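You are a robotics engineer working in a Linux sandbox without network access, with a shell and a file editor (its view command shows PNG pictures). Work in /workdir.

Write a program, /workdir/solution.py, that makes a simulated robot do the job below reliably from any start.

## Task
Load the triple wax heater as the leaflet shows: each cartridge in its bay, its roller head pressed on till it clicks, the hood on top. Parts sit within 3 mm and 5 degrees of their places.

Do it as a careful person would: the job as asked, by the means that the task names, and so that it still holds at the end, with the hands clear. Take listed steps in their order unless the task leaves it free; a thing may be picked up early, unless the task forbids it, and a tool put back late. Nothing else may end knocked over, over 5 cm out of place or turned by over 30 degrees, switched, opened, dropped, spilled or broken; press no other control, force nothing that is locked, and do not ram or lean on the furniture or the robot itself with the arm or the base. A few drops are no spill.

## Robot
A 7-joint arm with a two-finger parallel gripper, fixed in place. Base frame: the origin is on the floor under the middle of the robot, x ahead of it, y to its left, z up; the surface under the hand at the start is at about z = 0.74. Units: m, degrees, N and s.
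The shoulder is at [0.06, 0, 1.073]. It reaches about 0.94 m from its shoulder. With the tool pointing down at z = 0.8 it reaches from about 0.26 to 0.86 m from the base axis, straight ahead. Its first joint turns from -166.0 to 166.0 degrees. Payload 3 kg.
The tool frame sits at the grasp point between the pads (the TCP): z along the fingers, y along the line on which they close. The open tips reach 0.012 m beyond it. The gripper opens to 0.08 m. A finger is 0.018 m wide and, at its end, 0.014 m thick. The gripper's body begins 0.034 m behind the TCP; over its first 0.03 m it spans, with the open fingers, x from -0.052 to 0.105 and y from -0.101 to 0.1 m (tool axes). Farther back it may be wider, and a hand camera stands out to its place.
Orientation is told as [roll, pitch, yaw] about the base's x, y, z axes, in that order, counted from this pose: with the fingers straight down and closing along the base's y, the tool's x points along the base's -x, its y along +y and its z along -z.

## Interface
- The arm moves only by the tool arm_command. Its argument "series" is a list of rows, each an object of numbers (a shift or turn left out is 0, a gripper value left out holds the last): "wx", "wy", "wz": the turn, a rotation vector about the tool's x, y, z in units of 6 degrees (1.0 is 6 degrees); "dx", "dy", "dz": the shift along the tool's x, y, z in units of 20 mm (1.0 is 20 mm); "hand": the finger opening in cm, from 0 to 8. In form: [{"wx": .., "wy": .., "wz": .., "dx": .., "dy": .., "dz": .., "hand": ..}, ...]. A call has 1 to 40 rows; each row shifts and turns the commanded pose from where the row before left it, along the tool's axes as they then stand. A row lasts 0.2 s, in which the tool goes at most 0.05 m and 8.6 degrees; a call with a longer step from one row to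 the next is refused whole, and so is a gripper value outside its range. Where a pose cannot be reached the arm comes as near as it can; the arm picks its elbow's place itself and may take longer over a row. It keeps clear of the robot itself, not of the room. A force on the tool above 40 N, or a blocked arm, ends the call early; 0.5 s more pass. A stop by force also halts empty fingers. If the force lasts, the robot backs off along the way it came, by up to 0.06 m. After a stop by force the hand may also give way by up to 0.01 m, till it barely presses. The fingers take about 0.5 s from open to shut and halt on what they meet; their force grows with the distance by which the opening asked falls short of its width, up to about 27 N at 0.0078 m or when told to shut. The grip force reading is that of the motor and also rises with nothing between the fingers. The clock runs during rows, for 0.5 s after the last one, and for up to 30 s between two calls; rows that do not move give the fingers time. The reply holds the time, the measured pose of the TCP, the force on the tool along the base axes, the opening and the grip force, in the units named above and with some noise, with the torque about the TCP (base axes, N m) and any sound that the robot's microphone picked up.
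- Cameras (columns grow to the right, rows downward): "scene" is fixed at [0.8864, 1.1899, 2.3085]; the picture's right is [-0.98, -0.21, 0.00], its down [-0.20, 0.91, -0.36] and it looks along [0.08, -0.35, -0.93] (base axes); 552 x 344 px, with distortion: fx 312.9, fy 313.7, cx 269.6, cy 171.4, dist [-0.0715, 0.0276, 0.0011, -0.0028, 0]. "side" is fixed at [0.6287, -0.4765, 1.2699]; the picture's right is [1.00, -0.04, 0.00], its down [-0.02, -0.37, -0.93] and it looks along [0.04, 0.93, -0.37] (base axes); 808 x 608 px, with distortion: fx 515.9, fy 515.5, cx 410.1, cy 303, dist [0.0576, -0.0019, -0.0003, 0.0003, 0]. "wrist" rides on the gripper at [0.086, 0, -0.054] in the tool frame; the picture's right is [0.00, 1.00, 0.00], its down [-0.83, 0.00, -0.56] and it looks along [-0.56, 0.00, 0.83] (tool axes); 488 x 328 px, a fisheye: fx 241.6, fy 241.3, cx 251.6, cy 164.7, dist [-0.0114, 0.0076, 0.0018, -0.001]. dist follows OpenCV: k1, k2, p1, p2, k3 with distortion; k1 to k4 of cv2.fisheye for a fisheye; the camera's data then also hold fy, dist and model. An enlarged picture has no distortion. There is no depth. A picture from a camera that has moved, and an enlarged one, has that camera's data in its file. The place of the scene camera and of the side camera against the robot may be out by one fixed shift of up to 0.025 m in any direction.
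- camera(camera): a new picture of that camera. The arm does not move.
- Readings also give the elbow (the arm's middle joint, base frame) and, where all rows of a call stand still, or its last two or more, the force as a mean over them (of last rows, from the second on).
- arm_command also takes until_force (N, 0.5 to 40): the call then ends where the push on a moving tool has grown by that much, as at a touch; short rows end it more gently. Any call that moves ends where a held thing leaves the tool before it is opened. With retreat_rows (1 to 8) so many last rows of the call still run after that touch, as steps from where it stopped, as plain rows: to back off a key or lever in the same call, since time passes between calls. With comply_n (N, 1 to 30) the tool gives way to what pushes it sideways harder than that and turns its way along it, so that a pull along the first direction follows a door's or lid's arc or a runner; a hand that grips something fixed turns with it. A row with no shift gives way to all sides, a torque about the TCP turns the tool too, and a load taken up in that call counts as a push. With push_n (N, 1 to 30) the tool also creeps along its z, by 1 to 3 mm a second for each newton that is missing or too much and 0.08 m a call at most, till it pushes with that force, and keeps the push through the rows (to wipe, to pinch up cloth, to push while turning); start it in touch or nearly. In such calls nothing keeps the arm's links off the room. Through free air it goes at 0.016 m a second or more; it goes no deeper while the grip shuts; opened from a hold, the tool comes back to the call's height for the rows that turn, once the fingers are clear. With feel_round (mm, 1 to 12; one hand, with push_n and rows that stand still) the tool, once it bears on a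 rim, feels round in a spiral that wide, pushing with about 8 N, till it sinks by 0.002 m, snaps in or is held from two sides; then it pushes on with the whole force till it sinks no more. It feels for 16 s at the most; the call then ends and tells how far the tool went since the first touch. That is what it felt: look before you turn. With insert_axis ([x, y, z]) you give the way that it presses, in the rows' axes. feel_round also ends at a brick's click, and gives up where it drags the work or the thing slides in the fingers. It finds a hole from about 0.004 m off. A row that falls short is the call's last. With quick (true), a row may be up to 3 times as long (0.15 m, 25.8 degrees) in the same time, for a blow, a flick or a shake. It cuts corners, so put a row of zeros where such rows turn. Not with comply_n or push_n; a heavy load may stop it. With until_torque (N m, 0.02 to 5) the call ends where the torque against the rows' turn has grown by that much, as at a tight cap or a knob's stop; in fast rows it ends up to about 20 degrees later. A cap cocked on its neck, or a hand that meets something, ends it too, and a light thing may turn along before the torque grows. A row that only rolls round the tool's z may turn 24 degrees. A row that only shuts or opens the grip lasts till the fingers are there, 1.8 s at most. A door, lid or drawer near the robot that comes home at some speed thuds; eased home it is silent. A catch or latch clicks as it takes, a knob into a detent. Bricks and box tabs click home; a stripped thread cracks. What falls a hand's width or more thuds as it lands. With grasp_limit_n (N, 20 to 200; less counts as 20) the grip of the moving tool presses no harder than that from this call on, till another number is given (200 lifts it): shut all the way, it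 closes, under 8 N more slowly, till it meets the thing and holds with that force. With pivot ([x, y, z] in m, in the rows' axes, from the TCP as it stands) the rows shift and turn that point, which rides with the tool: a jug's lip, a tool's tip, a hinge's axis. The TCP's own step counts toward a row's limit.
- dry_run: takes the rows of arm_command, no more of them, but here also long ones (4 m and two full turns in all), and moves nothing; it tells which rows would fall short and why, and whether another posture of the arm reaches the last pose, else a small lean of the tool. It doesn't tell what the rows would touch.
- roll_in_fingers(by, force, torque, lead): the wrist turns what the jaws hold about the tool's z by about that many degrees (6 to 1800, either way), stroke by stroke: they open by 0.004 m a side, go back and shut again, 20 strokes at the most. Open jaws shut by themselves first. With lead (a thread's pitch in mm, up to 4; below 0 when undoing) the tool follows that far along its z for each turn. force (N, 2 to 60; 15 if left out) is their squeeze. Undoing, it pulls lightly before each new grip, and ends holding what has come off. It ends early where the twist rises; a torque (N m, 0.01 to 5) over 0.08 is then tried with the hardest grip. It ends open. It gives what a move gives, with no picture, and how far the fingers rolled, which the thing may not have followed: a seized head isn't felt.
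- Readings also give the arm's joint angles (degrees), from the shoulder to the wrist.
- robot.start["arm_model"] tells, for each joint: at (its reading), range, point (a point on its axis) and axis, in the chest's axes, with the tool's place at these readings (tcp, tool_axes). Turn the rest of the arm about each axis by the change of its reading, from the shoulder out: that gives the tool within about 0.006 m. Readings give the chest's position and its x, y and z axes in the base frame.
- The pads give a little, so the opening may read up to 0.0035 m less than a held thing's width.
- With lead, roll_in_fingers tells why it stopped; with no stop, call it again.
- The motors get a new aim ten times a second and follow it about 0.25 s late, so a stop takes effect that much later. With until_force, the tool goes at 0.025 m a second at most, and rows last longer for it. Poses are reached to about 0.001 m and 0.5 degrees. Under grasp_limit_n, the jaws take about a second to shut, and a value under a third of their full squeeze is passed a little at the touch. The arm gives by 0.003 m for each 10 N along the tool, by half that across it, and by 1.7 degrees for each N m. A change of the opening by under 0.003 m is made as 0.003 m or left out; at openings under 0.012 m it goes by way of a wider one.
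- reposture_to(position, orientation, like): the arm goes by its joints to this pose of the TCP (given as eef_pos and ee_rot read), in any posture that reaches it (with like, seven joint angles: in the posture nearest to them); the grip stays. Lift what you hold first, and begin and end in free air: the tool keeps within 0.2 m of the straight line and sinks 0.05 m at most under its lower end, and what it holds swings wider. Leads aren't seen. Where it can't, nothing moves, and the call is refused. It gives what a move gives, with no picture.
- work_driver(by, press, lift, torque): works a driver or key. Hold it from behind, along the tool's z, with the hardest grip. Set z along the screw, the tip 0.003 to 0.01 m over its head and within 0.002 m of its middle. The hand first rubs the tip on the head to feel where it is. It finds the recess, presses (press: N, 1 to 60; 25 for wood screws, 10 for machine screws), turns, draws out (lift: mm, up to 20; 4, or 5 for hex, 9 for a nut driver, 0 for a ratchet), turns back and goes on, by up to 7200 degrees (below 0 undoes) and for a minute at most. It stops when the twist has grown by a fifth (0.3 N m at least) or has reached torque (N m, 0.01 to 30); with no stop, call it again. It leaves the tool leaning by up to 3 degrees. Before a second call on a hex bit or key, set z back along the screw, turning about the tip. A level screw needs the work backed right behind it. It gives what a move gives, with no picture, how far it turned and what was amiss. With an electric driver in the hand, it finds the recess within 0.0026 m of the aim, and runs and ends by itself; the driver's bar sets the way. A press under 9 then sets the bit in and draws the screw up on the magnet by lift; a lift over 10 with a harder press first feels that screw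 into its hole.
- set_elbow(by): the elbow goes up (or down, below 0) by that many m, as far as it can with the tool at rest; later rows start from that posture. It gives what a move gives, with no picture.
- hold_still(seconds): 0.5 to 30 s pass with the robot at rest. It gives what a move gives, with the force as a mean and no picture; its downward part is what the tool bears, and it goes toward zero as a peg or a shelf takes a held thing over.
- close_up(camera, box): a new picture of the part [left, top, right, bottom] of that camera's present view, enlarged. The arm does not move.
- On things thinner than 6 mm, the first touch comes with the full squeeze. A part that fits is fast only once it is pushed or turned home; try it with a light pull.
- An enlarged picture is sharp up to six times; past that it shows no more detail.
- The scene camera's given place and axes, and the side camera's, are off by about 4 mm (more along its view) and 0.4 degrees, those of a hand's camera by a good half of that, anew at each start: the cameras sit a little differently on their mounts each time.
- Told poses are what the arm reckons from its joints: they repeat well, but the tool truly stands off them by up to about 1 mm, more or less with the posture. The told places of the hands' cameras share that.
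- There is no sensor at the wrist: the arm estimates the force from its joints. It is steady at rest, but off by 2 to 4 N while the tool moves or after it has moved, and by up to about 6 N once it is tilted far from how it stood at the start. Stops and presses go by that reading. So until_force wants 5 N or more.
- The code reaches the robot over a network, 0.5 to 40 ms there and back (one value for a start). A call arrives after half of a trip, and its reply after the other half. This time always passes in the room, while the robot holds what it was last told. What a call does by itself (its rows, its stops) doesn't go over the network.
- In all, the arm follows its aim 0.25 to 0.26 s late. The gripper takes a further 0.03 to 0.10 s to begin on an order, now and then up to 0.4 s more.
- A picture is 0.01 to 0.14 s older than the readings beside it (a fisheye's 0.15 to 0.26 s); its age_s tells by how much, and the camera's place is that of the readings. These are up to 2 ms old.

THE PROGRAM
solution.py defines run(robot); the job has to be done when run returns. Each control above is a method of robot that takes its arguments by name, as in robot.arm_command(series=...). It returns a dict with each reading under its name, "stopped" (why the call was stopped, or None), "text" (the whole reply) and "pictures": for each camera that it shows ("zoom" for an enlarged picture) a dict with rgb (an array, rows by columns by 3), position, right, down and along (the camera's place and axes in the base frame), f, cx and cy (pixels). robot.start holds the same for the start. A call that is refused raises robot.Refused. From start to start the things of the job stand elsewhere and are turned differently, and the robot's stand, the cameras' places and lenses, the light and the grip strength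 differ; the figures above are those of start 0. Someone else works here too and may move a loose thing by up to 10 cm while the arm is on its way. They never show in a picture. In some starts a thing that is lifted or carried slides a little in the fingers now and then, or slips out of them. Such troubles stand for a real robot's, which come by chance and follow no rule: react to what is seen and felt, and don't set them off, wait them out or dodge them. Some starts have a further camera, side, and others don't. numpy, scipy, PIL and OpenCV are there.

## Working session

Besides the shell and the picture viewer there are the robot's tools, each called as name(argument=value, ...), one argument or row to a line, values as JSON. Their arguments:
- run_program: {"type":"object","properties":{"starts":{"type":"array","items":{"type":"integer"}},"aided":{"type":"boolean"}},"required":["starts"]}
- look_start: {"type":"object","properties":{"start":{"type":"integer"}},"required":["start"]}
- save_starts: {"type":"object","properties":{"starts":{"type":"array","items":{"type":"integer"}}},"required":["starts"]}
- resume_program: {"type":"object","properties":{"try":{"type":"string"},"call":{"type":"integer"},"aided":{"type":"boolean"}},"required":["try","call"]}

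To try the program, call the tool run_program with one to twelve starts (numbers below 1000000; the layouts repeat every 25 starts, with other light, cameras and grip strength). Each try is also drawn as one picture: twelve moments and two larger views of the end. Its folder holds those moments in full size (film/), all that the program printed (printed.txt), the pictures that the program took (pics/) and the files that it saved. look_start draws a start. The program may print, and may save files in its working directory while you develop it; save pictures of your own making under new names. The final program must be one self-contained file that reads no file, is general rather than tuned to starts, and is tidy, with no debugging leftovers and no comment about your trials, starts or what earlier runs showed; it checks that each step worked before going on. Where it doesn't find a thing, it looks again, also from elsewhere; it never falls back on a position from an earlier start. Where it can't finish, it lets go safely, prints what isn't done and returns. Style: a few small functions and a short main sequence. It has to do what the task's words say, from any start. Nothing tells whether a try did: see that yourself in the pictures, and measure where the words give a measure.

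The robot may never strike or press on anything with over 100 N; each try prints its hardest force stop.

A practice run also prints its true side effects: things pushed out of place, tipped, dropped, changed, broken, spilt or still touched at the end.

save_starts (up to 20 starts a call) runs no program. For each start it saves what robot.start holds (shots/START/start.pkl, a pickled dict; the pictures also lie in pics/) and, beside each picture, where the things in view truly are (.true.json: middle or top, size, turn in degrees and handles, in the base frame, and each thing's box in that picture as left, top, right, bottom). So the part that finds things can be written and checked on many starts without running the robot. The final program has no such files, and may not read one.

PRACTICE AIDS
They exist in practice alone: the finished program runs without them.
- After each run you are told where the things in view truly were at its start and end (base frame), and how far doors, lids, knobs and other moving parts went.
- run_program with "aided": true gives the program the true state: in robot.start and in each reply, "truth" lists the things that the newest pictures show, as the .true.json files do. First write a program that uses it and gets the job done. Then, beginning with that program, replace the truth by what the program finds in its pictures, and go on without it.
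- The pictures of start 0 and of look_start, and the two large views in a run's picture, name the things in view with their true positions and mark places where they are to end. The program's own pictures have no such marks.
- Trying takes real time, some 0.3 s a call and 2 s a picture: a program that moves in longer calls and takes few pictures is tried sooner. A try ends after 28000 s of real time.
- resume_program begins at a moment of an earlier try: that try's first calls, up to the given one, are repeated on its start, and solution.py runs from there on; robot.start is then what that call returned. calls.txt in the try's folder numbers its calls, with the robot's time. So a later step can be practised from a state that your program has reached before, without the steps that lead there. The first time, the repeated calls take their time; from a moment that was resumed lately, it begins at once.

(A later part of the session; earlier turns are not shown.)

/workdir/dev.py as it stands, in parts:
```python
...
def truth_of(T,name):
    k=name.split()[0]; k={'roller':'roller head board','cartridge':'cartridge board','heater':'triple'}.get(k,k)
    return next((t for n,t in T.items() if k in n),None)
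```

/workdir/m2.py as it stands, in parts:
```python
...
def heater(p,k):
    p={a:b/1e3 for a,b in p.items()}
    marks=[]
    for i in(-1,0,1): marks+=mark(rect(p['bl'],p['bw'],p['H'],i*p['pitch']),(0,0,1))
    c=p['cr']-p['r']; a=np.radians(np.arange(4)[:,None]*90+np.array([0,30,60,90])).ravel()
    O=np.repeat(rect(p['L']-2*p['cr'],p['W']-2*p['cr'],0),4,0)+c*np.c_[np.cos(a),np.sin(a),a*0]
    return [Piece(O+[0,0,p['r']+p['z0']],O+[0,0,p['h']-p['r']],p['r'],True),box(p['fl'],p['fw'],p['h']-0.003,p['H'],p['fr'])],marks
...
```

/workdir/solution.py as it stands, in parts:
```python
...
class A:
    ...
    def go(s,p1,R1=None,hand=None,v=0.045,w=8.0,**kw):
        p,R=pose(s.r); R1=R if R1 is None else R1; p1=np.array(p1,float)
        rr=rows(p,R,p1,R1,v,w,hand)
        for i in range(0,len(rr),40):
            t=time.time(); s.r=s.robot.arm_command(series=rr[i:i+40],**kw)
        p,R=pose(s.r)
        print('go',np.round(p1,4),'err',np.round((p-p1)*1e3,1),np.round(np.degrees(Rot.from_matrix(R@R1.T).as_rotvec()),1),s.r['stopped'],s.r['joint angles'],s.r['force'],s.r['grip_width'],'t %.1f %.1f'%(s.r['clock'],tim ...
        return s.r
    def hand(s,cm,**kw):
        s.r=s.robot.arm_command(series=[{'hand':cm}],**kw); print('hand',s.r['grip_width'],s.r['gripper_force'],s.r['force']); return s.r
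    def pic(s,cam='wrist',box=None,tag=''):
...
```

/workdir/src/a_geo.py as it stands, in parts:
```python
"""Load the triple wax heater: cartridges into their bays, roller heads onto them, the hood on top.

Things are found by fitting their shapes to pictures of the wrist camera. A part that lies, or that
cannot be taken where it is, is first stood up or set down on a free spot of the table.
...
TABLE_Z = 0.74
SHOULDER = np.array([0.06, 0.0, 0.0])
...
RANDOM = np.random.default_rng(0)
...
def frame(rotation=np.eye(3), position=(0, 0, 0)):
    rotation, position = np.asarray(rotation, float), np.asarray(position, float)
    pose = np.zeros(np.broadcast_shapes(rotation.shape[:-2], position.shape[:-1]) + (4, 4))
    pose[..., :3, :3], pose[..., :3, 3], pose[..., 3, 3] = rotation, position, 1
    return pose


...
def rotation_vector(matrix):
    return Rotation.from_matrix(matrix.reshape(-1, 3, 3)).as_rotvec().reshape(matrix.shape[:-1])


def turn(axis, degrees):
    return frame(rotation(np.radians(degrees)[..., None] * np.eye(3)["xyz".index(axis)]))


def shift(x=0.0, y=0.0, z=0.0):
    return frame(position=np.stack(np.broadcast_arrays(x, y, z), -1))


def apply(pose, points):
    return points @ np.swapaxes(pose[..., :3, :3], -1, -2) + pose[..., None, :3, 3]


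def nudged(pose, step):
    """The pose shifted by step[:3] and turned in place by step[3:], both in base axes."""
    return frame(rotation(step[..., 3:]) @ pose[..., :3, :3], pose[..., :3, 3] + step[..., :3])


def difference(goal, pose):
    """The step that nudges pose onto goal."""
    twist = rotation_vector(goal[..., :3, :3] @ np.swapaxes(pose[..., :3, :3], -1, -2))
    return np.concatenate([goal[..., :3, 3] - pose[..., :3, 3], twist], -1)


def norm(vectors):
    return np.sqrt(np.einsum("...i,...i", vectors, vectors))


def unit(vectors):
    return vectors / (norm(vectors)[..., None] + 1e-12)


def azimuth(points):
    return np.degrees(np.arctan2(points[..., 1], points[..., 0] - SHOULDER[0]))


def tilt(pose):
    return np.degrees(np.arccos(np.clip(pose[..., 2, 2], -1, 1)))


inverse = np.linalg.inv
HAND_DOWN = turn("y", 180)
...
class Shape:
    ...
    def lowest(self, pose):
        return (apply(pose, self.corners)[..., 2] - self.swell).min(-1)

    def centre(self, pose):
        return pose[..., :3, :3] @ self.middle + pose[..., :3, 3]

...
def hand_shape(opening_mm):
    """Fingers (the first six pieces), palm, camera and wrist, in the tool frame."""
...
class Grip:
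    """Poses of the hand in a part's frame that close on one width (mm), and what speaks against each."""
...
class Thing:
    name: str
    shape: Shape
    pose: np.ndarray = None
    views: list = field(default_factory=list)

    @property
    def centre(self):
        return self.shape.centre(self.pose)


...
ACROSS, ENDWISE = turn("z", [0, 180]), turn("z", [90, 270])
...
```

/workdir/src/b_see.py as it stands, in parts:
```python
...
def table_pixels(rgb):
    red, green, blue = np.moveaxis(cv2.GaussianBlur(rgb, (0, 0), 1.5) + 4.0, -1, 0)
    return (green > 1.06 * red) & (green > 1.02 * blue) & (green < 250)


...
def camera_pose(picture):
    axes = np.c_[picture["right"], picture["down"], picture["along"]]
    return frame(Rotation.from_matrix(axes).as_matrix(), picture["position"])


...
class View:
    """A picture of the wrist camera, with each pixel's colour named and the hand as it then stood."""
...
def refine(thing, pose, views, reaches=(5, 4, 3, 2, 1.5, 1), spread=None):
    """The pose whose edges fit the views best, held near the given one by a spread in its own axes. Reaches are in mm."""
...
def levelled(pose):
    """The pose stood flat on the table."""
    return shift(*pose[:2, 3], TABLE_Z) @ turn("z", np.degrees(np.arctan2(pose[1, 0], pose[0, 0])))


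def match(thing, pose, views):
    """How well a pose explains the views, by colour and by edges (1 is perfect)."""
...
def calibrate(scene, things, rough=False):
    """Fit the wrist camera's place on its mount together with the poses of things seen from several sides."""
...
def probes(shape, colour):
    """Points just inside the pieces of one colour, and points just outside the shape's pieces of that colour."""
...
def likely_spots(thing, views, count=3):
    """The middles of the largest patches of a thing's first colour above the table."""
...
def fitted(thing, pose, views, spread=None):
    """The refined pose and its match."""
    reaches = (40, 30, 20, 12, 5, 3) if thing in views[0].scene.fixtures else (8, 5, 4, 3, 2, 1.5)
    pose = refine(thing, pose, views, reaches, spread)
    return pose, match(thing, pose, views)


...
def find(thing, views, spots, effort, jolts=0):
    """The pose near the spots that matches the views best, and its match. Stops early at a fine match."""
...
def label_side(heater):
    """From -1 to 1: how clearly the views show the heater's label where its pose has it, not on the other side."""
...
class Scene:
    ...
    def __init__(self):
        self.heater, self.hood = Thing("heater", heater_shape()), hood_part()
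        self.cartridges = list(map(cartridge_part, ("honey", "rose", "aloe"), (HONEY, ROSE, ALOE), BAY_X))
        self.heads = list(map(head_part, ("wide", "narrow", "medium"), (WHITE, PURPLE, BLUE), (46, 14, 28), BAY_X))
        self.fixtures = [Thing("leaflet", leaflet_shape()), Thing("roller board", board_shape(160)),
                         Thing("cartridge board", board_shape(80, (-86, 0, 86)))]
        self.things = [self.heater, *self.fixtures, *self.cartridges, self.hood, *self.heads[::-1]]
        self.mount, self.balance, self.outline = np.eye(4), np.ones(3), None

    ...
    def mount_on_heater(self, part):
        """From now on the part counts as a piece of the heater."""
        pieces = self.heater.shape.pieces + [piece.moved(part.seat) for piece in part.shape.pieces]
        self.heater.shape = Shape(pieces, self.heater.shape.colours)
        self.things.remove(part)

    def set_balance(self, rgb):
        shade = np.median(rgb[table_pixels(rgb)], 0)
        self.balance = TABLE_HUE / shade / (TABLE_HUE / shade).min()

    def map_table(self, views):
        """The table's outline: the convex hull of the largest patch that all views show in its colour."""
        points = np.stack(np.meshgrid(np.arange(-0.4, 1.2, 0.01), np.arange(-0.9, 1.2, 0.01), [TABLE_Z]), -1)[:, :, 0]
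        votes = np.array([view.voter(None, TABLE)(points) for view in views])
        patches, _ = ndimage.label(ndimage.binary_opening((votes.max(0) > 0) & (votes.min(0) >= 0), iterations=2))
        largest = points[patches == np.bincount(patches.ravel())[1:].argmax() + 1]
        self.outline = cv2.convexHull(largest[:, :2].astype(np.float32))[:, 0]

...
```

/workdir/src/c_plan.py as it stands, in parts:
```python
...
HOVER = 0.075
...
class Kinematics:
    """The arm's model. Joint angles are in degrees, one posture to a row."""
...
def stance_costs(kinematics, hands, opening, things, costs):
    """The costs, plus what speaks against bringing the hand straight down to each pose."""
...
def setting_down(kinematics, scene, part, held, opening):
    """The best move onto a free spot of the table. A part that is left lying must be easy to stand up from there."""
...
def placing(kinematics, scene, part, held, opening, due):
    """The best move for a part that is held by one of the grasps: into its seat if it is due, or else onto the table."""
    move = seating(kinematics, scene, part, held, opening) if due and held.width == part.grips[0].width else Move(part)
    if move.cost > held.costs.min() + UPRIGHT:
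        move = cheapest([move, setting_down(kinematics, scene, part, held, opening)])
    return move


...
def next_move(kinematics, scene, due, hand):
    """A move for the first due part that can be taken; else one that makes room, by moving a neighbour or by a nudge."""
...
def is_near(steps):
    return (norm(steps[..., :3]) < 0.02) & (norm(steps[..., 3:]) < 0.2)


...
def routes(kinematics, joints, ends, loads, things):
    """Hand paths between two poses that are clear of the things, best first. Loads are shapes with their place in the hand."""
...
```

```bash
cd /workdir && cat > src/d_act.py <<'E'


# ---------------------------------------------------------------- the arm


class Surprise(Exception):
    """Something is not as planned; the things named have to be found anew."""

    def __init__(self, what, *lost):
        super().__init__(what)
        self.lost = lost


class Arm:
    """Moves the robot, and keeps its last reading and the move for which it holds a part."""

    def __init__(self, robot):
        self.robot, self.reading, self.kinematics, self.held = robot, robot.start, Kinematics(robot.start), None
        self.lens = robot.start["pictures"]["wrist"]
        self.camera_place = inverse(self.pose) @ camera_pose(self.lens)

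    @property
    def pose(self):
        turned = Rotation.from_euler("xyz", self.reading["ee_rot"], degrees=True).as_matrix()
        return frame(turned, self.reading["eef_pos"]) @ HAND_DOWN

    @property
    def opening(self):
        return round(1000 * self.reading["grip_width"])

    def rows(self, hands):
        steps = inverse(np.concatenate([self.pose[None], hands[:-1]])) @ hands
        values = np.c_[steps[:, :3, 3] / 0.02, np.degrees(rotation_vector(steps[:, :3, :3])) / 6]
        return [dict(zip(("dx", "dy", "dz", "wx", "wy", "wz"), map(float, row))) for row in values]

    def command(self, rows, **options):
        """Run rows; true if they were stopped early."""
        for first in range(0, len(rows), 40):
            self.reading = self.robot.arm_command(series=rows[first:first + 40], **options)
            if self.held and ("left the tool" in str(self.reading["stopped"]) or self.opening < self.held.width / 2):
                part, self.held = self.held.part, None
                raise Surprise(f"the {part.name} slipped out of the fingers", part)
            if self.reading["stopped"]:
                return True
        return False

    def grip(self, opening):
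        self.command([{"hand": min(opening, 80) / 10}])

    def line(self, goal, until_force=None):
        """Go straight to a pose; true if a touch ended the move."""
        step = difference(goal, self.pose)
        count = int(max(norm(step[:3]) / 0.015, norm(step[3:]) / 0.07)) + 1
        hands = nudged(self.pose, np.outer(np.linspace(0, 1, count + 1)[1:], step))
        if until_force:
            return self.command(self.rows(hands), until_force=until_force)
        return self.command(self.rows(hands[[*range(count), -1]]))

    def rise(self, height=HOVER):
        self.line(shift(z=height) @ self.pose)

    def can_follow(self, hands):
        sparse = hands[::-max(2, len(hands) // 30 + 1)][::-1]
        try:
            return "every row is in reach" in self.robot.dry_run(series=self.rows(sparse))["text"]
        except self.robot.Refused:
            return False

    def travel(self, scene, goal):
        """Go to a pose through free air."""
        if abs(self.reading["joint angles"][2]) > 25:
            self.reading = self.robot.set_elbow(by=0.3)
        loads, part = [(hand_shape(self.opening), np.eye(4))], self.held and self.held.part
        if part:
            loads.append((part.shape, inverse(self.held.grasp)))
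        for hands in routes(self.kinematics, self.reading["joint angles"], np.array([self.pose, goal]), loads, scene.known(part)):
            if self.can_follow(hands[1:]):
                if self.command(self.rows(hands[[*range(1, len(hands)), -1]])) or not is_near(difference(goal, self.pose)):
                    raise Surprise("the arm was held up on its way")
                return
        raise Surprise("the arm has no clear way")

    def view(self, scene, thing=None):
        """A picture of the wrist camera; enlarged round a thing if one is given, or None if that is out of sight."""
        if thing is None:
            reply = self.robot.camera(camera="wrist")
        else:
            box = self.box_round(thing, self.pose)
            if box is None:
                return None
            reply = self.robot.close_up(camera="wrist", box=box)
        picture = next(iter(reply["pictures"].values()))
        if scene.balance is None:
            scene.set_balance(picture["rgb"])
        return View(picture, Thing("hand", hand_shape(self.opening), self.pose), scene)

    def box_round(self, thing, hand):
        local = apply(inverse(hand @ self.camera_place), thing.centre[None])[0]
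        angle, (height, width) = np.arctan2(norm(local[:2]), local[2]), self.lens["rgb"].shape[:2]
        pixel = [self.lens["cx"], self.lens["cy"]] + self.lens["f"] * angle * unit(local[:2])
        if angle > 0.91 or not 15 < pixel[1] < height - 50 or norm(local) > 0.75:
            return None
        half = np.clip(self.lens["f"] * (thing.shape.radius + 0.025) / norm(local), 30, 160)
        return [int(edge) for edge in np.r_[pixel - half, pixel + half].clip(0, [width, height] * 2)]


# ---------------------------------------------------------------- looking

STATIONS = ((46, 0.68, 1.12, -90), (24, 0.5, 1.15, 0), (-18, 0.5, 1.15, 0), (-38, 0.66, 1.12, 90))
OTHER_STATIONS = ((36, 0.6, 1.18, -70), (10, 0.58, 1.2, 0), (-6, 0.42, 1.12, 0), (-30, 0.58, 1.18, 70))


def table_heading(picture):
    """The azimuth of the table's middle, from a picture of the scene camera."""
    v, u = np.mgrid[:picture["rgb"].shape[0], :picture["rgb"].shape[1]]
    camera = camera_pose(picture)
    rays = np.dstack([u - picture["cx"], v - picture["cy"], u * 0 + picture["f"]]) @ camera[:3, :3].T
    points = camera[:3, 3] + rays * (TABLE_Z - camera[2, 3]) / rays[..., 2:]
    patches, _ = ndimage.label(table_pixels(picture["rgb"]) & (norm(points[..., :2]) < 1.2))
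    return azimuth(points[patches == np.bincount(patches.ravel())[1:].argmax() + 1].mean(0))


def is_good(quality):
    return quality[0] > 0.45 and quality[1] > 0.45


def find_roughly(scene, views):
    """Find all things in whole pictures, beginning where they were last seen. Returns those that are newly found."""
    for thing in scene.known():
        pose, quality = fitted(thing, thing.pose, views)
        thing.pose = pose if sum(quality) > 0.8 * sum(thing.quality) else None
    lost = [thing for thing in scene.things if thing.pose is None]
    for thing in lost:
        pose, thing.quality = find(thing, views, likely_spots(thing, views), 3, 4 * thing.shape.flat)
        thing.pose, thing.views = pose if sum(thing.quality) > 0.5 else None, views
        if thing is scene.heater and thing.pose is not None and not scene.calibrated:
            calibrate(scene, [thing], rough=True)
    return [thing for thing in lost if thing.pose is not None and thing not in scene.fixtures]


def find_closely(scene, things, wide_views):
    """Settle the poses of things by their close-ups, and the first time the camera's place as well."""
    for thing in things:
        spot = apply(thing.pose, probes(thing.shape, thing.shape.colours[0])[0]).mean(0)
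        known = fitted(thing, thing.pose, thing.views)
        fits = [known] if sum(known[1]) > 1.6 else [known, find(thing, thing.views, [spot], 8, 8)]
        thing.pose, quality = max(fits, key=lambda fit: sum(fit[1]))
        if sum(quality) < 0.8:
            thing.pose = None
        elif thing is scene.heater:
            thing.pose = thing.pose @ turn("z", 180 * (label_side(thing) < 0))
            thing.views = thing.views + wide_views
    if not scene.calibrated and scene.heater.pose is not None:
        calibrate(scene, [thing for thing in things if thing.pose is not None])
        scene.calibrated = True
    for thing in scene.known():
        if thing in scene.fixtures:
            thing.pose = refine(thing, thing.pose, wide_views, (12, 8, 6, 4, 3))
        thing.quality = match(thing, thing.pose, wide_views)


def survey(arm, scene, stations):
    """Look the table over from above: whole pictures on the way out, close-ups of what was missing on the way back."""
    heading = table_heading(arm.robot.start["pictures"]["scene"])
    hands = [shift(*SHOULDER) @ turn("z", heading + side) @ shift(reach, 0, height) @ turn("z", spin) @ HAND_DOWN @ turn("y", 3.5)
             for side, reach, height, spin in stations]
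    hands = hands[::1 if azimuth(arm.pose[:3, 3]) > heading else -1]
    views = []
    for hand in hands:
        arm.travel(scene, hand)
        views.append(arm.view(scene))
    if scene.outline is None:
        scene.map_table(views)
    found = find_roughly(scene, views)
    for thing in found:
        thing.views = []
    for hand in hands[::-1]:
        in_sight = [thing for thing in found if arm.box_round(thing, hand)]
        if in_sight:
            arm.travel(scene, hand)
        for thing in in_sight:
            thing.views += filter(None, [arm.view(scene, thing)])
    find_closely(scene, [thing for thing in found if thing.views], views)
    scene.in_doubt = False


def look(arm, scene, part, with_heater=False):
    """Bring a part's pose up to date, and the heater's if asked, and make sure that nothing round about has gone."""
    spread = None
    if arm.held:
        part.pose, closing = arm.pose @ inverse(arm.held.grasp), abs(arm.held.grasp[:3, 1])
        spread = np.r_[0.008 - 0.007 * closing, 0.003 + 0.15 * closing]
    views = list(filter(None, [arm.view(scene), arm.view(scene, part)]))
    for thing, its_spread in [(part, spread)] + [(scene.heater, None)] * with_heater:
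        pose, quality = improved(thing, fitted(thing, thing.pose, views, its_spread), views, 5, its_spread)
        if not is_good(quality):
            raise Surprise(f"the {thing.name} is not as expected", thing)
        thing.pose = pose
    if arm.held:
        arm.held.grasp = inverse(part.pose) @ arm.pose
    gone = [thing for thing in scene.known(part) if match(thing, thing.pose, views[:1])[0] < -0.2]
    if gone:
        raise Surprise(f"the {gone[0].name} has moved", *gone)


# ---------------------------------------------------------------- handling


def approach(arm, scene, due):
    """Bring the hand over the part that is to move next; returns the move once a look from there bears it out."""
    seen = None
    for _ in range(6):
        move = next_move(arm.kinematics, scene, due, arm.pose)
        if move.goal is None:
            raise Surprise(f"there is no way to take the {move.part.name}", move.part)
        hand = move.part.pose @ move.grasp
        arm.grip(move.opening)
        if move.part is seen and is_near(difference(shift(z=HOVER) @ hand, arm.pose)):
            arm.line(shift(z=0.045) @ hand)
            return move
        move.part.mishaps.append(hand)
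        arm.travel(scene, shift(z=HOVER) @ hand)
        move.part.mishaps.pop()
        look(arm, scene, move.part)
        seen = move.part
    raise Surprise(f"no grasp of the {seen.name} holds up to a look", seen)


def take(arm, move):
    """Lower the hand round the part, shut it, and lift the part; or slide the part, if the move is a nudge."""
    part, hand = move.part, move.part.pose @ move.grasp
    arm.line(hand, until_force=9)
    part.mishaps.append(hand)
    if norm(difference(hand, arm.pose)[:3]) > 0.004:
        raise Surprise(f"the hand met something on its way down to the {part.name}", part)
    part.moved = True
    if move.width == 0:
        arm.line(move.goal @ move.grasp, until_force=12)
        arm.line(nudged(arm.pose, 0.005 * unit(difference(hand, arm.pose) * [1, 1, 0, 0, 0, 0])))
        raise Surprise(f"the {part.name} has been slid aside", part)
    arm.grip(0)
    if not -5 < arm.opening - move.width < 3:
        arm.grip(move.opening)
        raise Surprise(f"the fingers did not close on the {part.name} as planned", part)
    part.mishaps.pop()
    arm.held = move
    arm.rise()


def carry(arm, scene, due):
    """Bring the held part over its goal, which is chosen anew if a look shows that it has slid in the fingers."""
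    move = arm.held
    for _ in range(4):
        above = shift(z=HOVER + move.part.depth * move.seats)
        arm.travel(scene, above @ move.goal @ move.grasp)
        look(arm, scene, move.part, move.seats)
        held = Grip(move.width, move.grasp[None], np.zeros(1))
        if move.seats:
            move.goal = seat_near(scene, move.part)
        if np.isfinite(stance_costs(arm.kinematics, move.goal @ held.grasps, move.opening, scene.known(move.part), held.costs)[0]):
            if is_near(difference(above @ move.goal @ move.grasp, arm.pose)):
                return move
        else:
            move = placing(arm.kinematics, scene, move.part, held, move.opening, move.part in due)
            if move.goal is None:
                break
            arm.held = move
    raise Surprise(f"there is no way to place the {move.part.name}")


def seat_near(scene, part):
    """The part's seat, facing the way that the part does."""
    return max(scene.heater.pose @ part.seat @ ACROSS, key=lambda seat: seat[:3, 0] @ part.pose[:3, 0])


def let_go(arm):
    """Take the load off the hand, open it and rise."""
    move, arm.held = arm.held, None
    arm.rise(max(arm.reading["force"][2] - 3, 0) / 2000)
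    arm.grip(move.opening)
    arm.rise()


def set_down(arm, move):
    arm.line(shift(z=0.025) @ move.goal @ move.grasp)
    arm.line(shift(z=-0.0005) @ move.goal @ move.grasp, until_force=6)
    let_go(arm)
    rest = levelled(move.goal) if tilt(move.goal) < 45 else move.goal
    move.part.pose = rest


def push_home(arm, scene, move):
    """Line the held part up just over its seat and push it in; after a miss, lift it and look again."""
    part = move.part
    for attempt in range(5):
        over = shift(z=part.depth + 0.007)
        for _ in range(3):
            arm.line(over @ seat_near(scene, part) @ move.grasp)
            look(arm, scene, part, True)
            if norm(difference(over @ seat_near(scene, part), part.pose) * [1, 1, 1, 0.05, 0.05, 0.05]) < 0.002:
                break
        aside = shift(*RANDOM.normal(0, 0.0008 * (attempt > 1), 2))
        hand = aside @ seat_near(scene, part) @ move.grasp
        arm.line(over @ hand)
        arm.line(shift(z=-0.002 - part.force / 1800) @ hand, until_force=part.force)
        if arm.pose[2, 3] - hand[2, 3] < part.depth - 0.0025:
            let_go(arm)
            part.pose = seat_near(scene, part)
            return
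        arm.rise(0.01 + arm.reading["force"][2] / 2000)
    raise Surprise(f"the {part.name} does not go into its seat")


def is_seated(arm, scene, part):
    """Whether a look shows the part in its seat; one that stands proud of it is pressed home with the fingertips."""
    for _ in range(3):
        look(arm, scene, part, True)
        off = difference(part.pose, seat_near(scene, part))
        if norm(off[:2]) > 0.004 or norm(off[3:]) > 0.07 or off[2] > part.depth + 0.003:
            return False
        if off[2] < 0.002 or part.force < 10:
            return off[2] < 0.003
        press(arm, scene, part)
    return False


def press(arm, scene, part):
    seat = seat_near(scene, part)
    top = seat @ shift(z=(part.shape.corners[:, 2] + part.shape.swell).max() + 0.0122) @ ACROSS @ HAND_DOWN
    hand = min(top, key=lambda hand: norm(difference(hand, arm.pose)[3:]))
    arm.grip(0)
    arm.line(shift(z=part.pose[2, 3] - seat[2, 3] + 0.01) @ hand)
    arm.line(shift(z=-0.02) @ hand, until_force=34)
    arm.line(shift(z=HOVER) @ hand)
    arm.grip(60)
    part.pose = seat


def recover(arm, scene):
    """Get the hand free and empty: a held part is set down on a free spot, or else where it is."""
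    if arm.held:
        move = arm.held
        held = Grip(move.width, move.grasp[None], np.zeros(1))
        move.part.pose = arm.pose @ inverse(move.grasp)
        safe = setting_down(arm.kinematics, scene, move.part, held, move.opening)
        arm.line(shift(z=0.04) @ arm.pose)
        if safe.goal is not None:
            arm.travel(scene, shift(z=HOVER) @ safe.goal @ move.grasp)
        arm.line(shift(z=TABLE_Z - move.part.shape.lowest(arm.pose @ inverse(move.grasp)) - 0.02) @ arm.pose, until_force=6)
        let_go(arm)
    else:
        arm.rise()
    scene.in_doubt = True


def install(arm, scene, parts):
    """Bring the parts of one step of the leaflet into their seats; false if that fails."""
    due, surprises = list(parts), 0
    for _ in range(12 * len(parts) + 6):
        try:
            if scene.in_doubt:
                survey(arm, scene, STATIONS)
            if any(thing.pose is None for thing in due + [scene.heater]):
                survey(arm, scene, OTHER_STATIONS)
            found = [part for part in due if part.pose is not None]
            if not found or scene.heater.pose is None:
                return False
            move = approach(arm, scene, found)
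            due.sort(key=lambda part: part is not move.part)
            take(arm, move)
            move = carry(arm, scene, due)
            if not move.seats:
                set_down(arm, move)
                continue
            push_home(arm, scene, move)
            if is_seated(arm, scene, move.part):
                scene.mount_on_heater(move.part)
                due.remove(move.part)
            if not due:
                return True
        except Surprise as surprise:
            print(f"Looking again: {surprise}.")
            recover(arm, scene)
            for thing in surprise.lost:
                thing.pose = None
    return False


def run(robot):
    arm, scene = Arm(robot), Scene()
    done = all(install(arm, scene, parts) for parts in (scene.cartridges, scene.heads, [scene.hood]))
    arm.rise()
    left = [thing.name for thing in scene.things if isinstance(thing, Part)]
    print("The heater is loaded." if done else f"Not done: {', '.join(left)}.")
E
python3 - <<'E'
a=open('/workdir/src/a_geo.py').read()
a=a.replace('''    views: list = field(default_factory=list)
''','''    views: list = field(default_factory=list)
    quality: tuple = (0, 0)
''')
open('/workdir/src/a_geo.py','w').write(a)
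b=open('/workdir/src/b_see.py').read()
b=b.replace('''self.mount, self.balance, self.outline = np.eye(4), np.ones(3), None''','''self.mount, self.balance, self.outline, self.calibrated, self.in_doubt = np.eye(4), None, None, False, True''')
open('/workdir/src/b_see.py','w').write(b)
E
cat > src/z_dbg.py <<'E'


# ---- development hooks (not part of the final program)
import pickle, time, traceback
LOG, _T0 = [], time.time()
_KEYS = {'roller': 'roller head board', 'cartridge': 'cartridge board', 'heater': 'triple'}
_TRUTH = {}
def _note(*a): print('[%4.0f]' % _ARM[0].reading['clock'], *a, flush=True)
def _err(t):
    k = t.name.split()[0]; k = _KEYS.get(k, k)
    g = next((v for n, v in _TRUTH.items() if k in n), None)
    if g is None or t.pose is None: return ''
    c = t.pose @ np.r_[0, 0, g['size'][2] / 2, 1]; yaw = np.degrees(np.arctan2(t.pose[1, 0], t.pose[0, 0]))
    return 'err(%.1f %.1f %.1f y%.1f t%.1f)' % (*(c[:3] - g['centre']) * 1e3, (yaw - g['yaw'] + 90) % 180 - 90, tilt(t.pose) - g['tilt'])
_ARM, _SC = [], []
class _Robot:
    def __init__(s, r): s.r, s.start, s.Refused, s.n = r, r.start, r.Refused, 0
    def __getattr__(s, name):
        def call(**kw):
            r = getattr(s.r, name)(**kw); s.n += 1
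            for t in r.get('truth') or []: _TRUTH[t['name']] = t
            if r.get('pictures'):
                a, sc = _ARM[0], _SC[0]
                LOG.append(dict(pic=next(iter(r['pictures'].values())), r={k: v for k, v in a.reading.items() if k != 'pictures'}, truth=r.get('truth'), n=s.n,
                                poses={t.name: t.pose for t in sc.things}, mount=sc.mount, balance=sc.balance, held=a.held and (a.held.part.name, a.held.grasp), tag=name))
            heard = [l for l in r['text'].split('\n') if l.startswith('heard')]
            if name == 'dry_run':
                if 'every row is in reach' not in r['text']: _note('DRY', r['text'][:150].replace('\n', ' '))
            elif name == 'set_elbow': _note('elbow', _ARM[0].reading['joint angles'], '->', r['joint angles'], r['stopped'])
            elif heard or r.get('stopped'): _note('  #%d' % s.n, heard, str(r.get('stopped'))[:60], r.get('force'))
            return r
        return call
def _wrap(name, before=None, after=None):
    f = globals()[name]
    def g(*a, **k):
        if before: before(*a, **k)
        r = f(*a, **k)
        if after: after(r, *a, **k)
        return r
    globals()[name] = g
_Arm, _Scene = Arm, Scene
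def Arm(robot): _ARM.append(_Arm(_Robot(robot))); return _ARM[0]
def Scene(): _SC.append(_Scene()); return _SC[0]
def _after_survey(r, arm, sc, st):
    _note('survey #%d' % arm.robot.n, 'mount', np.round(difference(sc.mount, np.eye(4)) * np.repeat([1e3, 57.3], 3), 1))
    for t in sc.things: print('        ', t.name, 'None' if t.pose is None else '%s t%.0f q%.2f %.2f %s' % (np.round(t.centre, 3), tilt(t.pose), *t.quality, _err(t)))
_wrap('survey', after=_after_survey)
_LOOK = []
_improved = improved
def improved(thing, fit, views, jolts, spread=None):
    old = thing.pose; r = _improved(thing, fit, views, jolts, spread)
    if jolts == 5:
        d = difference(r[0], old); thing.pose = r[0]; e = _err(thing); thing.pose = old
        _note('   look L%d #%d %s q%.2f %.2f d%.1fmm %.1fdeg %s' % (len(LOG), _ARM[0].robot.n, thing.name, *r[1], norm(thing.shape.centre(r[0]) - thing.centre) * 1e3, norm(d[3:]) * 57.3, e))
    return r
def _mv(m): return '%s t%.0f c%.1f w%d/%d l%.0f>%.0f %s' % (m.part.name, tilt(m.part.pose), m.cost, m.width, m.opening, tilt(m.part.pose @ m.grasp @ HAND_DOWN), tilt(m.goal @ m.grasp @ HAND_DOWN), 'SEAT' if m.seats else 't%.0f %s' % (tilt(m.goal), np.round(m.goal[:2, 3], 2)))
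_wrap('take', before=lambda arm, m: _note('TAKE #%d' % arm.robot.n, _mv(m), 'q', np.round(arm.reading['joint angles'])), after=lambda r, arm, m: _note('   holds', arm.opening, arm.reading['gripper_force']))
def _let(arm):
    m = arm.held; goal = seat_near(_SC[0], m.part) if m.seats else m.goal
    d = difference(arm.pose @ inverse(m.grasp), goal); _note('   let go #%d' % arm.robot.n, 'off', np.round(d[:3] @ goal[:3, :3] * 1e3, 1), np.round(d[3:] @ goal[:3, :3] * 57.3, 1), arm.reading['force'])
_wrap('let_go', before=_let)
_wrap('is_seated', after=lambda r, arm, sc, p: _note('SEATED' if r else 'NOT SEATED', p.name, np.round(difference(p.pose, seat_near(sc, p)) * np.repeat([1e3, 57.3], 3), 1)))
_wrap('press', before=lambda arm, sc, p: _note('   PRESS', np.round(difference(p.pose, seat_near(sc, p)) * np.repeat([1e3, 57.3], 3), 1)))
_run = run
def run(robot):
    try: _run(robot)
    except Exception: traceback.print_exc()
    finally:
        for l in LOG: l['pic'] = dict(l['pic'], rgb=cv2.imencode('.png', l['pic']['rgb'])[1])
        pickle.dump(LOG, open('log.pkl', 'wb')); print('real %.0f s' % (time.time() - _T0))
E
cat > build.sh <<'E'
#!/bin/sh
# ./build.sh [dev]
cd /workdir; cat src/a_geo.py src/b_see.py src/c_plan.py src/d_act.py > solution.py
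[ "$1" = dev ] && cat src/z_dbg.py >> solution.py
python3 -c "import ast;ast.parse(open('/workdir/solution.py').read())"; wc -l solution.py
E
chmod +x build.sh; ./build.sh dev; python3 -m pyflakes solution.py 2>/dev/null | head
```

```text
1481 solution.py
```

run_program(
  starts=[3],
  aided=true,
)

```text
start 3: the program ran to its end; ended at 4028 s after 2589 calls; force stops 44, the hardest at 90 N; side effects: none; picture: runs/014_start3/film.png
truly, at the start (base frame, m): triple wax heater middle [0.335, 0.556, 0.782], turned -32.0 degrees; honey wax cartridge middle [0.201, 0.803, 0.803], turned -45.0 degrees; rose wax cartridge middle [0.161, 0.67, 0.768], turned 50.0 degrees; aloe wax cartridge middle [0.123, 0.78, 0.794], turned 124.0 degrees; clear hood middle [0.715, 0.427, 0.797], turned -103.0 degrees; wide roller head middle [0.626, 0.294, 0.76], turned -91.0 degrees; narrow roller head middle [0.487, 0.385, 0.755], turned 39.0 degrees; medium roller head middle [0.551, 0.364, 0.76], turned 52.0 degrees
truly, at the end (base frame, m): triple wax heater middle [0.282, 0.547, 0.782], turned -25.0 degrees; honey wax cartridge middle [-0.054, 0.688, 0.752], turned -123.0 degrees; rose wax cartridge middle [0.578, 0.239, 0.752], turned -19.0 degrees; aloe wax cartridge middle [0.342, 0.519, 0.809], turned 155.0 degrees; clear hood middle [0.715, 0.427, 0.797], turned -103.0 degrees; wide roller head middle [-0.001, 0.654, 0.752], turned 57.0 degrees; narrow roller head middle [0.557, 0.179, 0.754], turned -19.0 degrees; medium roller head middle [0.551, 0.364, 0.76], turned 52.0 degrees; cartridge board middle [0.211, 0.8, 0.752], turned -43.0 degrees
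k L767 #2508 narrow head q0.65 0.58 d10.7mm 55.2deg err(-7.5 1.7 3.7 y-17.7 t-2.5)
[3917]    look L769 #2514 wide head q0.70 0.91 d2.0mm 3.9deg err(1.1 0.9 0.4 y-0.2 t0.2)
[3922] TAKE #2516 wide head t84 c9.8 w54/74 l24>51 t9 [0.08 0.66] q [  59.   49.   29.   94.    2.   49. -112.]
[3927]    holds 54 26.0
[3927] elbow [58.7, 45.7, 29.4, 94.4, 3.2, 52.3, -111.1] -> [62.7, 44.3, 24.6, 94.3, 7.9, 52.5, -113.9] None
[3932]    look L771 #2524 wide head q0.67 0.76 d1.6mm 22.3deg err(0.8 1.1 4.7 y-0.3 t-29.8)
[3936]    look L773 #2528 wide head q0.74 0.77 d8.2mm 27.7deg err(-5.9 0.6 2.6 y0.3 t-28.5)
[3939]    look L775 #2532 wide head q0.66 0.78 d5.4mm 14.8deg err(-2.4 0.3 -4.5 y-0.8 t-32.4)
[3942]    look L777 #2536 wide head q0.74 0.86 d6.6mm 43.8deg err(1.1 0.8 1.1 y-0.7 t0.8)
Looking again: there is no way to place the wide head.
[3948]   #2540 [] stopped in row 6: the force on the tool changed by as much a [1.5, 1.3, -0.3]
[3951]    let go #2540 off [-0.1  0.9 -1.4] [0.1 0.4 0.1] [1.5, 1.3, -0.3]
[3971] elbow [82.5, -10.4, -33.1, 115.8, -5.5, 76.7, 4.5] -> [82.5, -10.4, -33.1, 115.8, -5.5, 76.7, 4.5] None
[3976] elbow [59.6, 22.5, -38.8, 86.5, 10.7, 75.3, -96.4] -> [46.3, 19.8, -22.1, 86.4, 3.9, 74.9, -92.4] None
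[3995] survey #2569 mount [-0.8 -2.4 -0.4 -0.3 -0.2  0.1]
         heater [0.283 0.547 0.805] t0 q0.59 0.68 err(1.2 0.2 0.3 y-0.1 t0.0)
         leaflet [0.566 0.801 0.872] t0 q0.69 0.62 err(4.9 2.5 -0.1 y0.2 t0.0)
         roller board [0.599 0.421 0.744] t0 q0.91 0.74 err(0.7 -0.2 -0.3 y-0.1 t0.1)
         cartridge board [0.227 0.817 0.753] t0 q0.41 0.34 err(16.2 16.9 0.5 y-0.1 t0.0)
         hood [0.718 0.427 0.795] t4 q0.80 0.79 err(3.2 -0.1 -2.1 y-0.3 t-0.6)
         medium head [0.553 0.364 0.757] t112 q0.86 0.70 err(1.9 0.9 -2.4 y1.6 t2.1)
         narrow head [0.558 0.18  0.754] t82 q0.85 0.66 err(1.3 1.5 -0.3 y-0.6 t-0.8)
         wide head [0.008 0.662 0.753] t90 q0.53 0.53 err(-7.5 0.4 1.5 y-0.2 t-2.7)
[4006]    look L787 #2574 wide head q0.75 0.53 d9.2mm 58.8deg err(-0.5 1.2 6.4 y0.7 t-61.4)
[4010] TAKE #2576 wide head t32 c8.1 w54/74 l41>9 t0 [0.   0.66] q [ 91.  46.  13.  95. -63.  60. -46.]
[4015]    holds 54 25.9
[4018]    look L789 #2583 wide head q0.69 0.73 d2.3mm 6.3deg err(5.4 -2.5 9.8 y-0.5 t-115.9)
[4021]   #2585 [] stopped in row 2: the force on the tool changed by as much a [2.8, 1.5, 0.5]
[4023]    let go #2585 off [0.3 0.  4.6] [0.1 0.  0.2] [2.8, 1.5, 0.5]
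Not done: hood, medium head, narrow head, wide head.
real 8806 s
```

```bash
cd /workdir; head -75 runs/014_start3/printed.txt | cut -c1-190; grep -c "" runs/014_start3/printed.txt; grep "Looking again" runs/014_start3/printed.txt | sort | uniq -c | sort -rn
```

```text
[  14] elbow [55.9, -9.9, 30.8, 115.5, 5.1, 76.6, -4.1] -> [55.9, -9.9, 30.8, 115.5, 5.1, 76.6, -4.1] None
[  18] elbow [84.7, 26.5, 33.0, 79.2, -10.7, 78.3, 96.2] -> [100.1, 23.7, 12.6, 79.4, -1.5, 77.6, 91.1] None
[  50] survey #43 mount [-0.8 -2.4 -0.4 -0.3 -0.2  0.1]
         heater [0.336 0.557 0.786] t0 q0.66 0.72 err(1.2 0.6 0.5 y0.4 t0.0)
         leaflet [0.566 0.801 0.872] t0 q0.69 0.61 
         roller board [0.599 0.421 0.744] t0 q0.90 0.78 err(1.0 -0.1 0.1 y-0.3 t0.0)
         cartridge board [0.204 0.805 0.752] t0 q0.83 0.55 
         honey cartridge [0.202 0.804 0.806] t0 q0.79 0.62 err(0.6 1.3 1.9 y0.0 t0.5)
         rose cartridge [0.161 0.672 0.769] t91 q0.83 0.69 err(0.4 2.2 0.8 y7.8 t0.5)
         aloe cartridge [0.123 0.782 0.796] t0 q0.75 0.66 err(0.5 2.0 1.3 y0.1 t0.3)
         hood [0.716 0.428 0.797] t4 q0.81 0.68 err(1.4 0.7 -0.6 y0.1 t-1.0)
         medium head [0.552 0.365 0.761] t117 q0.82 0.63 err(0.6 1.2 1.2 y0.2 t6.8)
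         narrow head [0.489 0.386 0.755] t120 q0.88 0.69 err(1.1 1.1 -0.1 y0.1 t0.6)
         wide head [0.626 0.294 0.76 ] t110 q0.80 0.53 err(0.9 0.4 0.2 y-0.4 t0.4)
[  75]    look L27 #48 honey cartridge q0.83 0.89 d2.3mm 0.5deg err(1.3 0.3 -0.1 y0.0 t0.1)
[  79] TAKE #50 honey cartridge t0 c2.1 w25/45 l12>12 SEAT q [ 79.  63.  -2.  49.  13.  62. -63.]
[  84]    holds 25 25.5
[  87]    look L29 #57 honey cartridge q0.77 0.95 d1.0mm 0.3deg err(1.2 0.6 0.4 y-0.1 t0.4)
[  87]    look L29 #57 heater q0.74 0.88 d0.8mm 0.2deg err(1.8 0.2 0.5 y0.2 t0.0)
[  90]    look L31 #60 honey cartridge q0.77 0.95 d0.2mm 0.2deg err(1.3 0.2 -0.2 y0.5 t0.4)
[  90]    look L31 #60 heater q0.69 0.93 d0.5mm 0.0deg err(1.6 -0.3 0.6 y0.2 t0.0)
[  92]   #62 [] stopped in row 7: the force on the tool changed by as much a [0.2, -0.2, -0.4]
[  96]    let go #62 off [-0.7  0.7 -0.4] [0.1 0.3 0.2] [0.2, -0.2, -0.4]
[ 100]    look L33 #67 honey cartridge q0.76 0.80 d1.2mm 2.9deg err(0.6 -0.7 1.0 y0.6 t2.8)
[ 100]    look L33 #67 heater q0.70 0.93 d0.2mm 0.1deg err(1.6 1.0 0.7 y0.3 t0.0)
[ 100] SEATED honey cartridge [-3.5 -0.4  0.9 -0.1  2.8  0.3]
[ 108]    look L35 #72 rose cartridge q0.84 0.94 d1.4mm 2.6deg err(-0.3 1.3 1.6 y-2.7 t-2.1)
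[ 112] TAKE #74 rose cartridge t88 c7.4 w25/45 l55>33 t0 [0.12 0.62] q [ 110.   39.  -26.  112. -115.   22.  -26.]
[ 117]    holds 25 25.8
[ 117] elbow [111.7, 35.5, -28.0, 113.6, -113.1, 21.3, -28.3] -> [102.3, 33.0, -17.6, 114.5, -114.9, 26.1, -30.8] None
[ 128]    look L37 #83 rose cartridge q0.83 0.93 d0.4mm 1.0deg err(0.7 1.4 -1.2 y-0.2 t-0.9)
[ 132]    let go #85 off [ 0.5  0.4 -0.1] [ 0.4  0.1 -0.1] [1.3, 2.4, -3.4]
[ 141]    look L39 #93 rose cartridge q0.79 0.92 d0.6mm 0.3deg err(0.5 2.1 0.1 y0.2 t0.3)
[ 145] TAKE #95 rose cartridge t0 c0.9 w25/45 l3>3 SEAT q [  83.   28.    1.  110.    2.   44. -138.]
[ 150]    holds 25 25.8
[ 154]    look L41 #102 rose cartridge q0.82 0.94 d0.5mm 0.4deg err(1.9 0.7 -0.0 y0.3 t-0.6)
[ 154]    look L41 #102 heater q0.77 0.93 d0.3mm 0.0deg err(1.8 1.2 0.6 y0.4 t0.0)
[ 157]    look L43 #105 rose cartridge q0.83 0.92 d0.3mm 0.2deg err(1.9 0.1 0.5 y0.4 t-0.8)
[ 157]    look L43 #105 heater q0.72 0.94 d0.4mm 0.0deg err(2.1 0.9 0.6 y0.4 t0.0)
[ 159]   #107 [] stopped in row 7: the force on the tool changed by as much a [-1.2, -0.4, 1.9]
[ 163]    let go #107 off [ 1.3  0.1 -0.3] [ 0.1 -0.1  0.2] [-1.2, -0.4, 1.9]
[ 167]    look L45 #112 rose cartridge q0.79 0.87 d27.2mm 21.3deg err(7.3 -11.7 24.1 y-3.4 t21.3)
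[ 167]    look L45 #112 heater q0.73 0.92 d0.4mm 0.1deg err(1.7 1.1 0.7 y0.3 t0.0)
[ 167] NOT SEATED rose cartridge [-13.7  -8.4  27.6   3.4  21.   -1.2]
[ 173]    look L47 #117 rose cartridge q0.72 0.79 d3.9mm 8.0deg err(6.5 -10.1 27.6 y-5.5 t29.0)
[ 177] TAKE #119 rose cartridge t29 c1.2 w25/45 l32>3 SEAT q [  59.   29.   -6.  102.   36.   66. -112.]
[ 181]   #122 [] stopped in row 3: the held thing left the tool; the commande [1.8, 1.2, -1.9]
Looking again: the rose cartridge slipped out of the fingers.
[ 188] elbow [50.9, 20.8, -28.0, 86.0, 6.4, 75.5, -94.1] -> [50.9, 20.8, -28.0, 86.0, 6.4, 75.5, -94.1] None
[ 220] survey #148 mount [-0.8 -2.4 -0.4 -0.3 -0.2  0.1]
         heater [0.337 0.555 0.805] t0 q0.62 0.66 err(1.7 1.4 0.2 y-0.4 t0.0)
         leaflet [0.567 0.801 0.872] t0 q0.68 0.59 err(5.9 3.1 -0.4 y0.3 t0.0)
         roller board [0.599 0.421 0.744] t0 q0.89 0.78 err(0.8 -0.1 -0.3 y-0.2 t0.0)
         cartridge board [0.211 0.812 0.753] t0 q0.62 0.47 err(8.9 9.2 0.7 y-0.1 t0.0)
         rose cartridge [0.316 0.573 0.833] t93 q0.56 0.53 err(-17.3 19.0 23.8 y82.8 t91.6)
         aloe cartridge [0.125 0.781 0.796] t0 q0.80 0.85 err(1.6 0.6 1.1 y0.4 t0.3)
         hood [0.718 0.427 0.796] t4 q0.85 0.78 err(3.0 -0.5 -1.8 y-0.1 t-0.7)
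         medium head [0.553 0.365 0.758] t114 q0.84 0.71 err(1.5 1.0 -1.3 y0.4 t4.5)
         narrow head [0.489 0.385 0.753] t120 q0.87 0.79 err(1.7 0.5 -1.5 y-0.3 t1.3)
         wide head [0.628 0.294 0.759] t112 q0.78 0.67 err(2.6 0.1 -0.2 y-0.3 t2.1)
[ 225] elbow [49.9, 20.5, -26.6, 86.1, 5.3, 75.2, -93.3] -> [49.9, 20.5, -26.6, 86.1, 5.3, 75.2, -93.3] None
[ 231]    look L57 #154 rose cartridge q0.63 0.72 d22.5mm 35.9deg err(-15.0 0.2 36.2 y1.9 t122.2)
[ 236]    look L59 #159 rose cartridge q0.65 0.75 d10.9mm 10.5deg err(-16.0 8.7 43.2 y9.8 t130.8)
[ 239] TAKE #161 rose cartridge t132 c24.3 w25/45 l33>9 t90 [0.08 0.58] q [ 90.  28. -19. 110. -32.  51. -57.]
[ 244]    holds 16 25.7
[ 249]    look L61 #168 rose cartridge q0.26 0.59 d12.7mm 6.6deg err(-6.1 35.1 41.8 y2.7 t79.8)
Looking again: the rose cartridge is not as expected.
[ 253]   #172 [] stopped in row 1: the force on the tool changed by as much a [1.0, 1.1, 1.0]
[ 254]    let go #172 off [-82.1  -0.4   2. ] [ 0.1 -0.2 -0.1] [1.0, 1.1, 1.0]
[ 270] elbow [84.0, -11.1, -34.3, 116.1, -6.2, 76.7, 5.4] -> [84.0, -11.1, -34.3, 116.1, -6.2, 76.7, 5.4] None
[ 275] elbow [61.6, 23.6, -41.7, 85.9, 12.4, 75.9, -97.7] -> [51.5, 20.8, -28.7, 86.1, 6.6, 75.2, -94.3] None
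[ 294] survey #198 mount [-0.8 -2.4 -0.4 -0.3 -0.2  0.1]
         heater [0.335 0.556 0.805] t0 q0.58 0.60 err(2.1 1.7 0.2 y-1.1 t0.0)
         leaflet [0.566 0.801 0.872] t0 q0.69 0.59 err(4.7 3.2 -0.2 y0.3 t0.1)
         roller board [0.599 0.421 0.744] t0 q0.88 0.77 err(0.9 0.0 -0.2 y-0.1 t0.0)
1115
     10 Looking again: the heater is not as expected.
      7 Looking again: the narrow head is not as expected.
      7 Looking again: the aloe cartridge is not as expected.
      6 Looking again: there is no way to place the narrow head.
      3 Looking again: the wide head is not as expected.
      2 Looking again: the arm has no clear way.
      1 Looking again: there is no way to place the wide head.
      1 Looking again: the wide head does not go into its seat.
      1 Looking again: the rose cartridge slipped out of the fingers.
      1 Looking again: the rose cartridge is not as expected.
      1 Looking again: the narrow head does not go into its seat.
      1 Looking again: the fingers did not close on the narrow head as planned.
      1 Looking again: the cartridge board has moved.
      1 Looking again: the aloe cartridge slipped out of the fingers.
```

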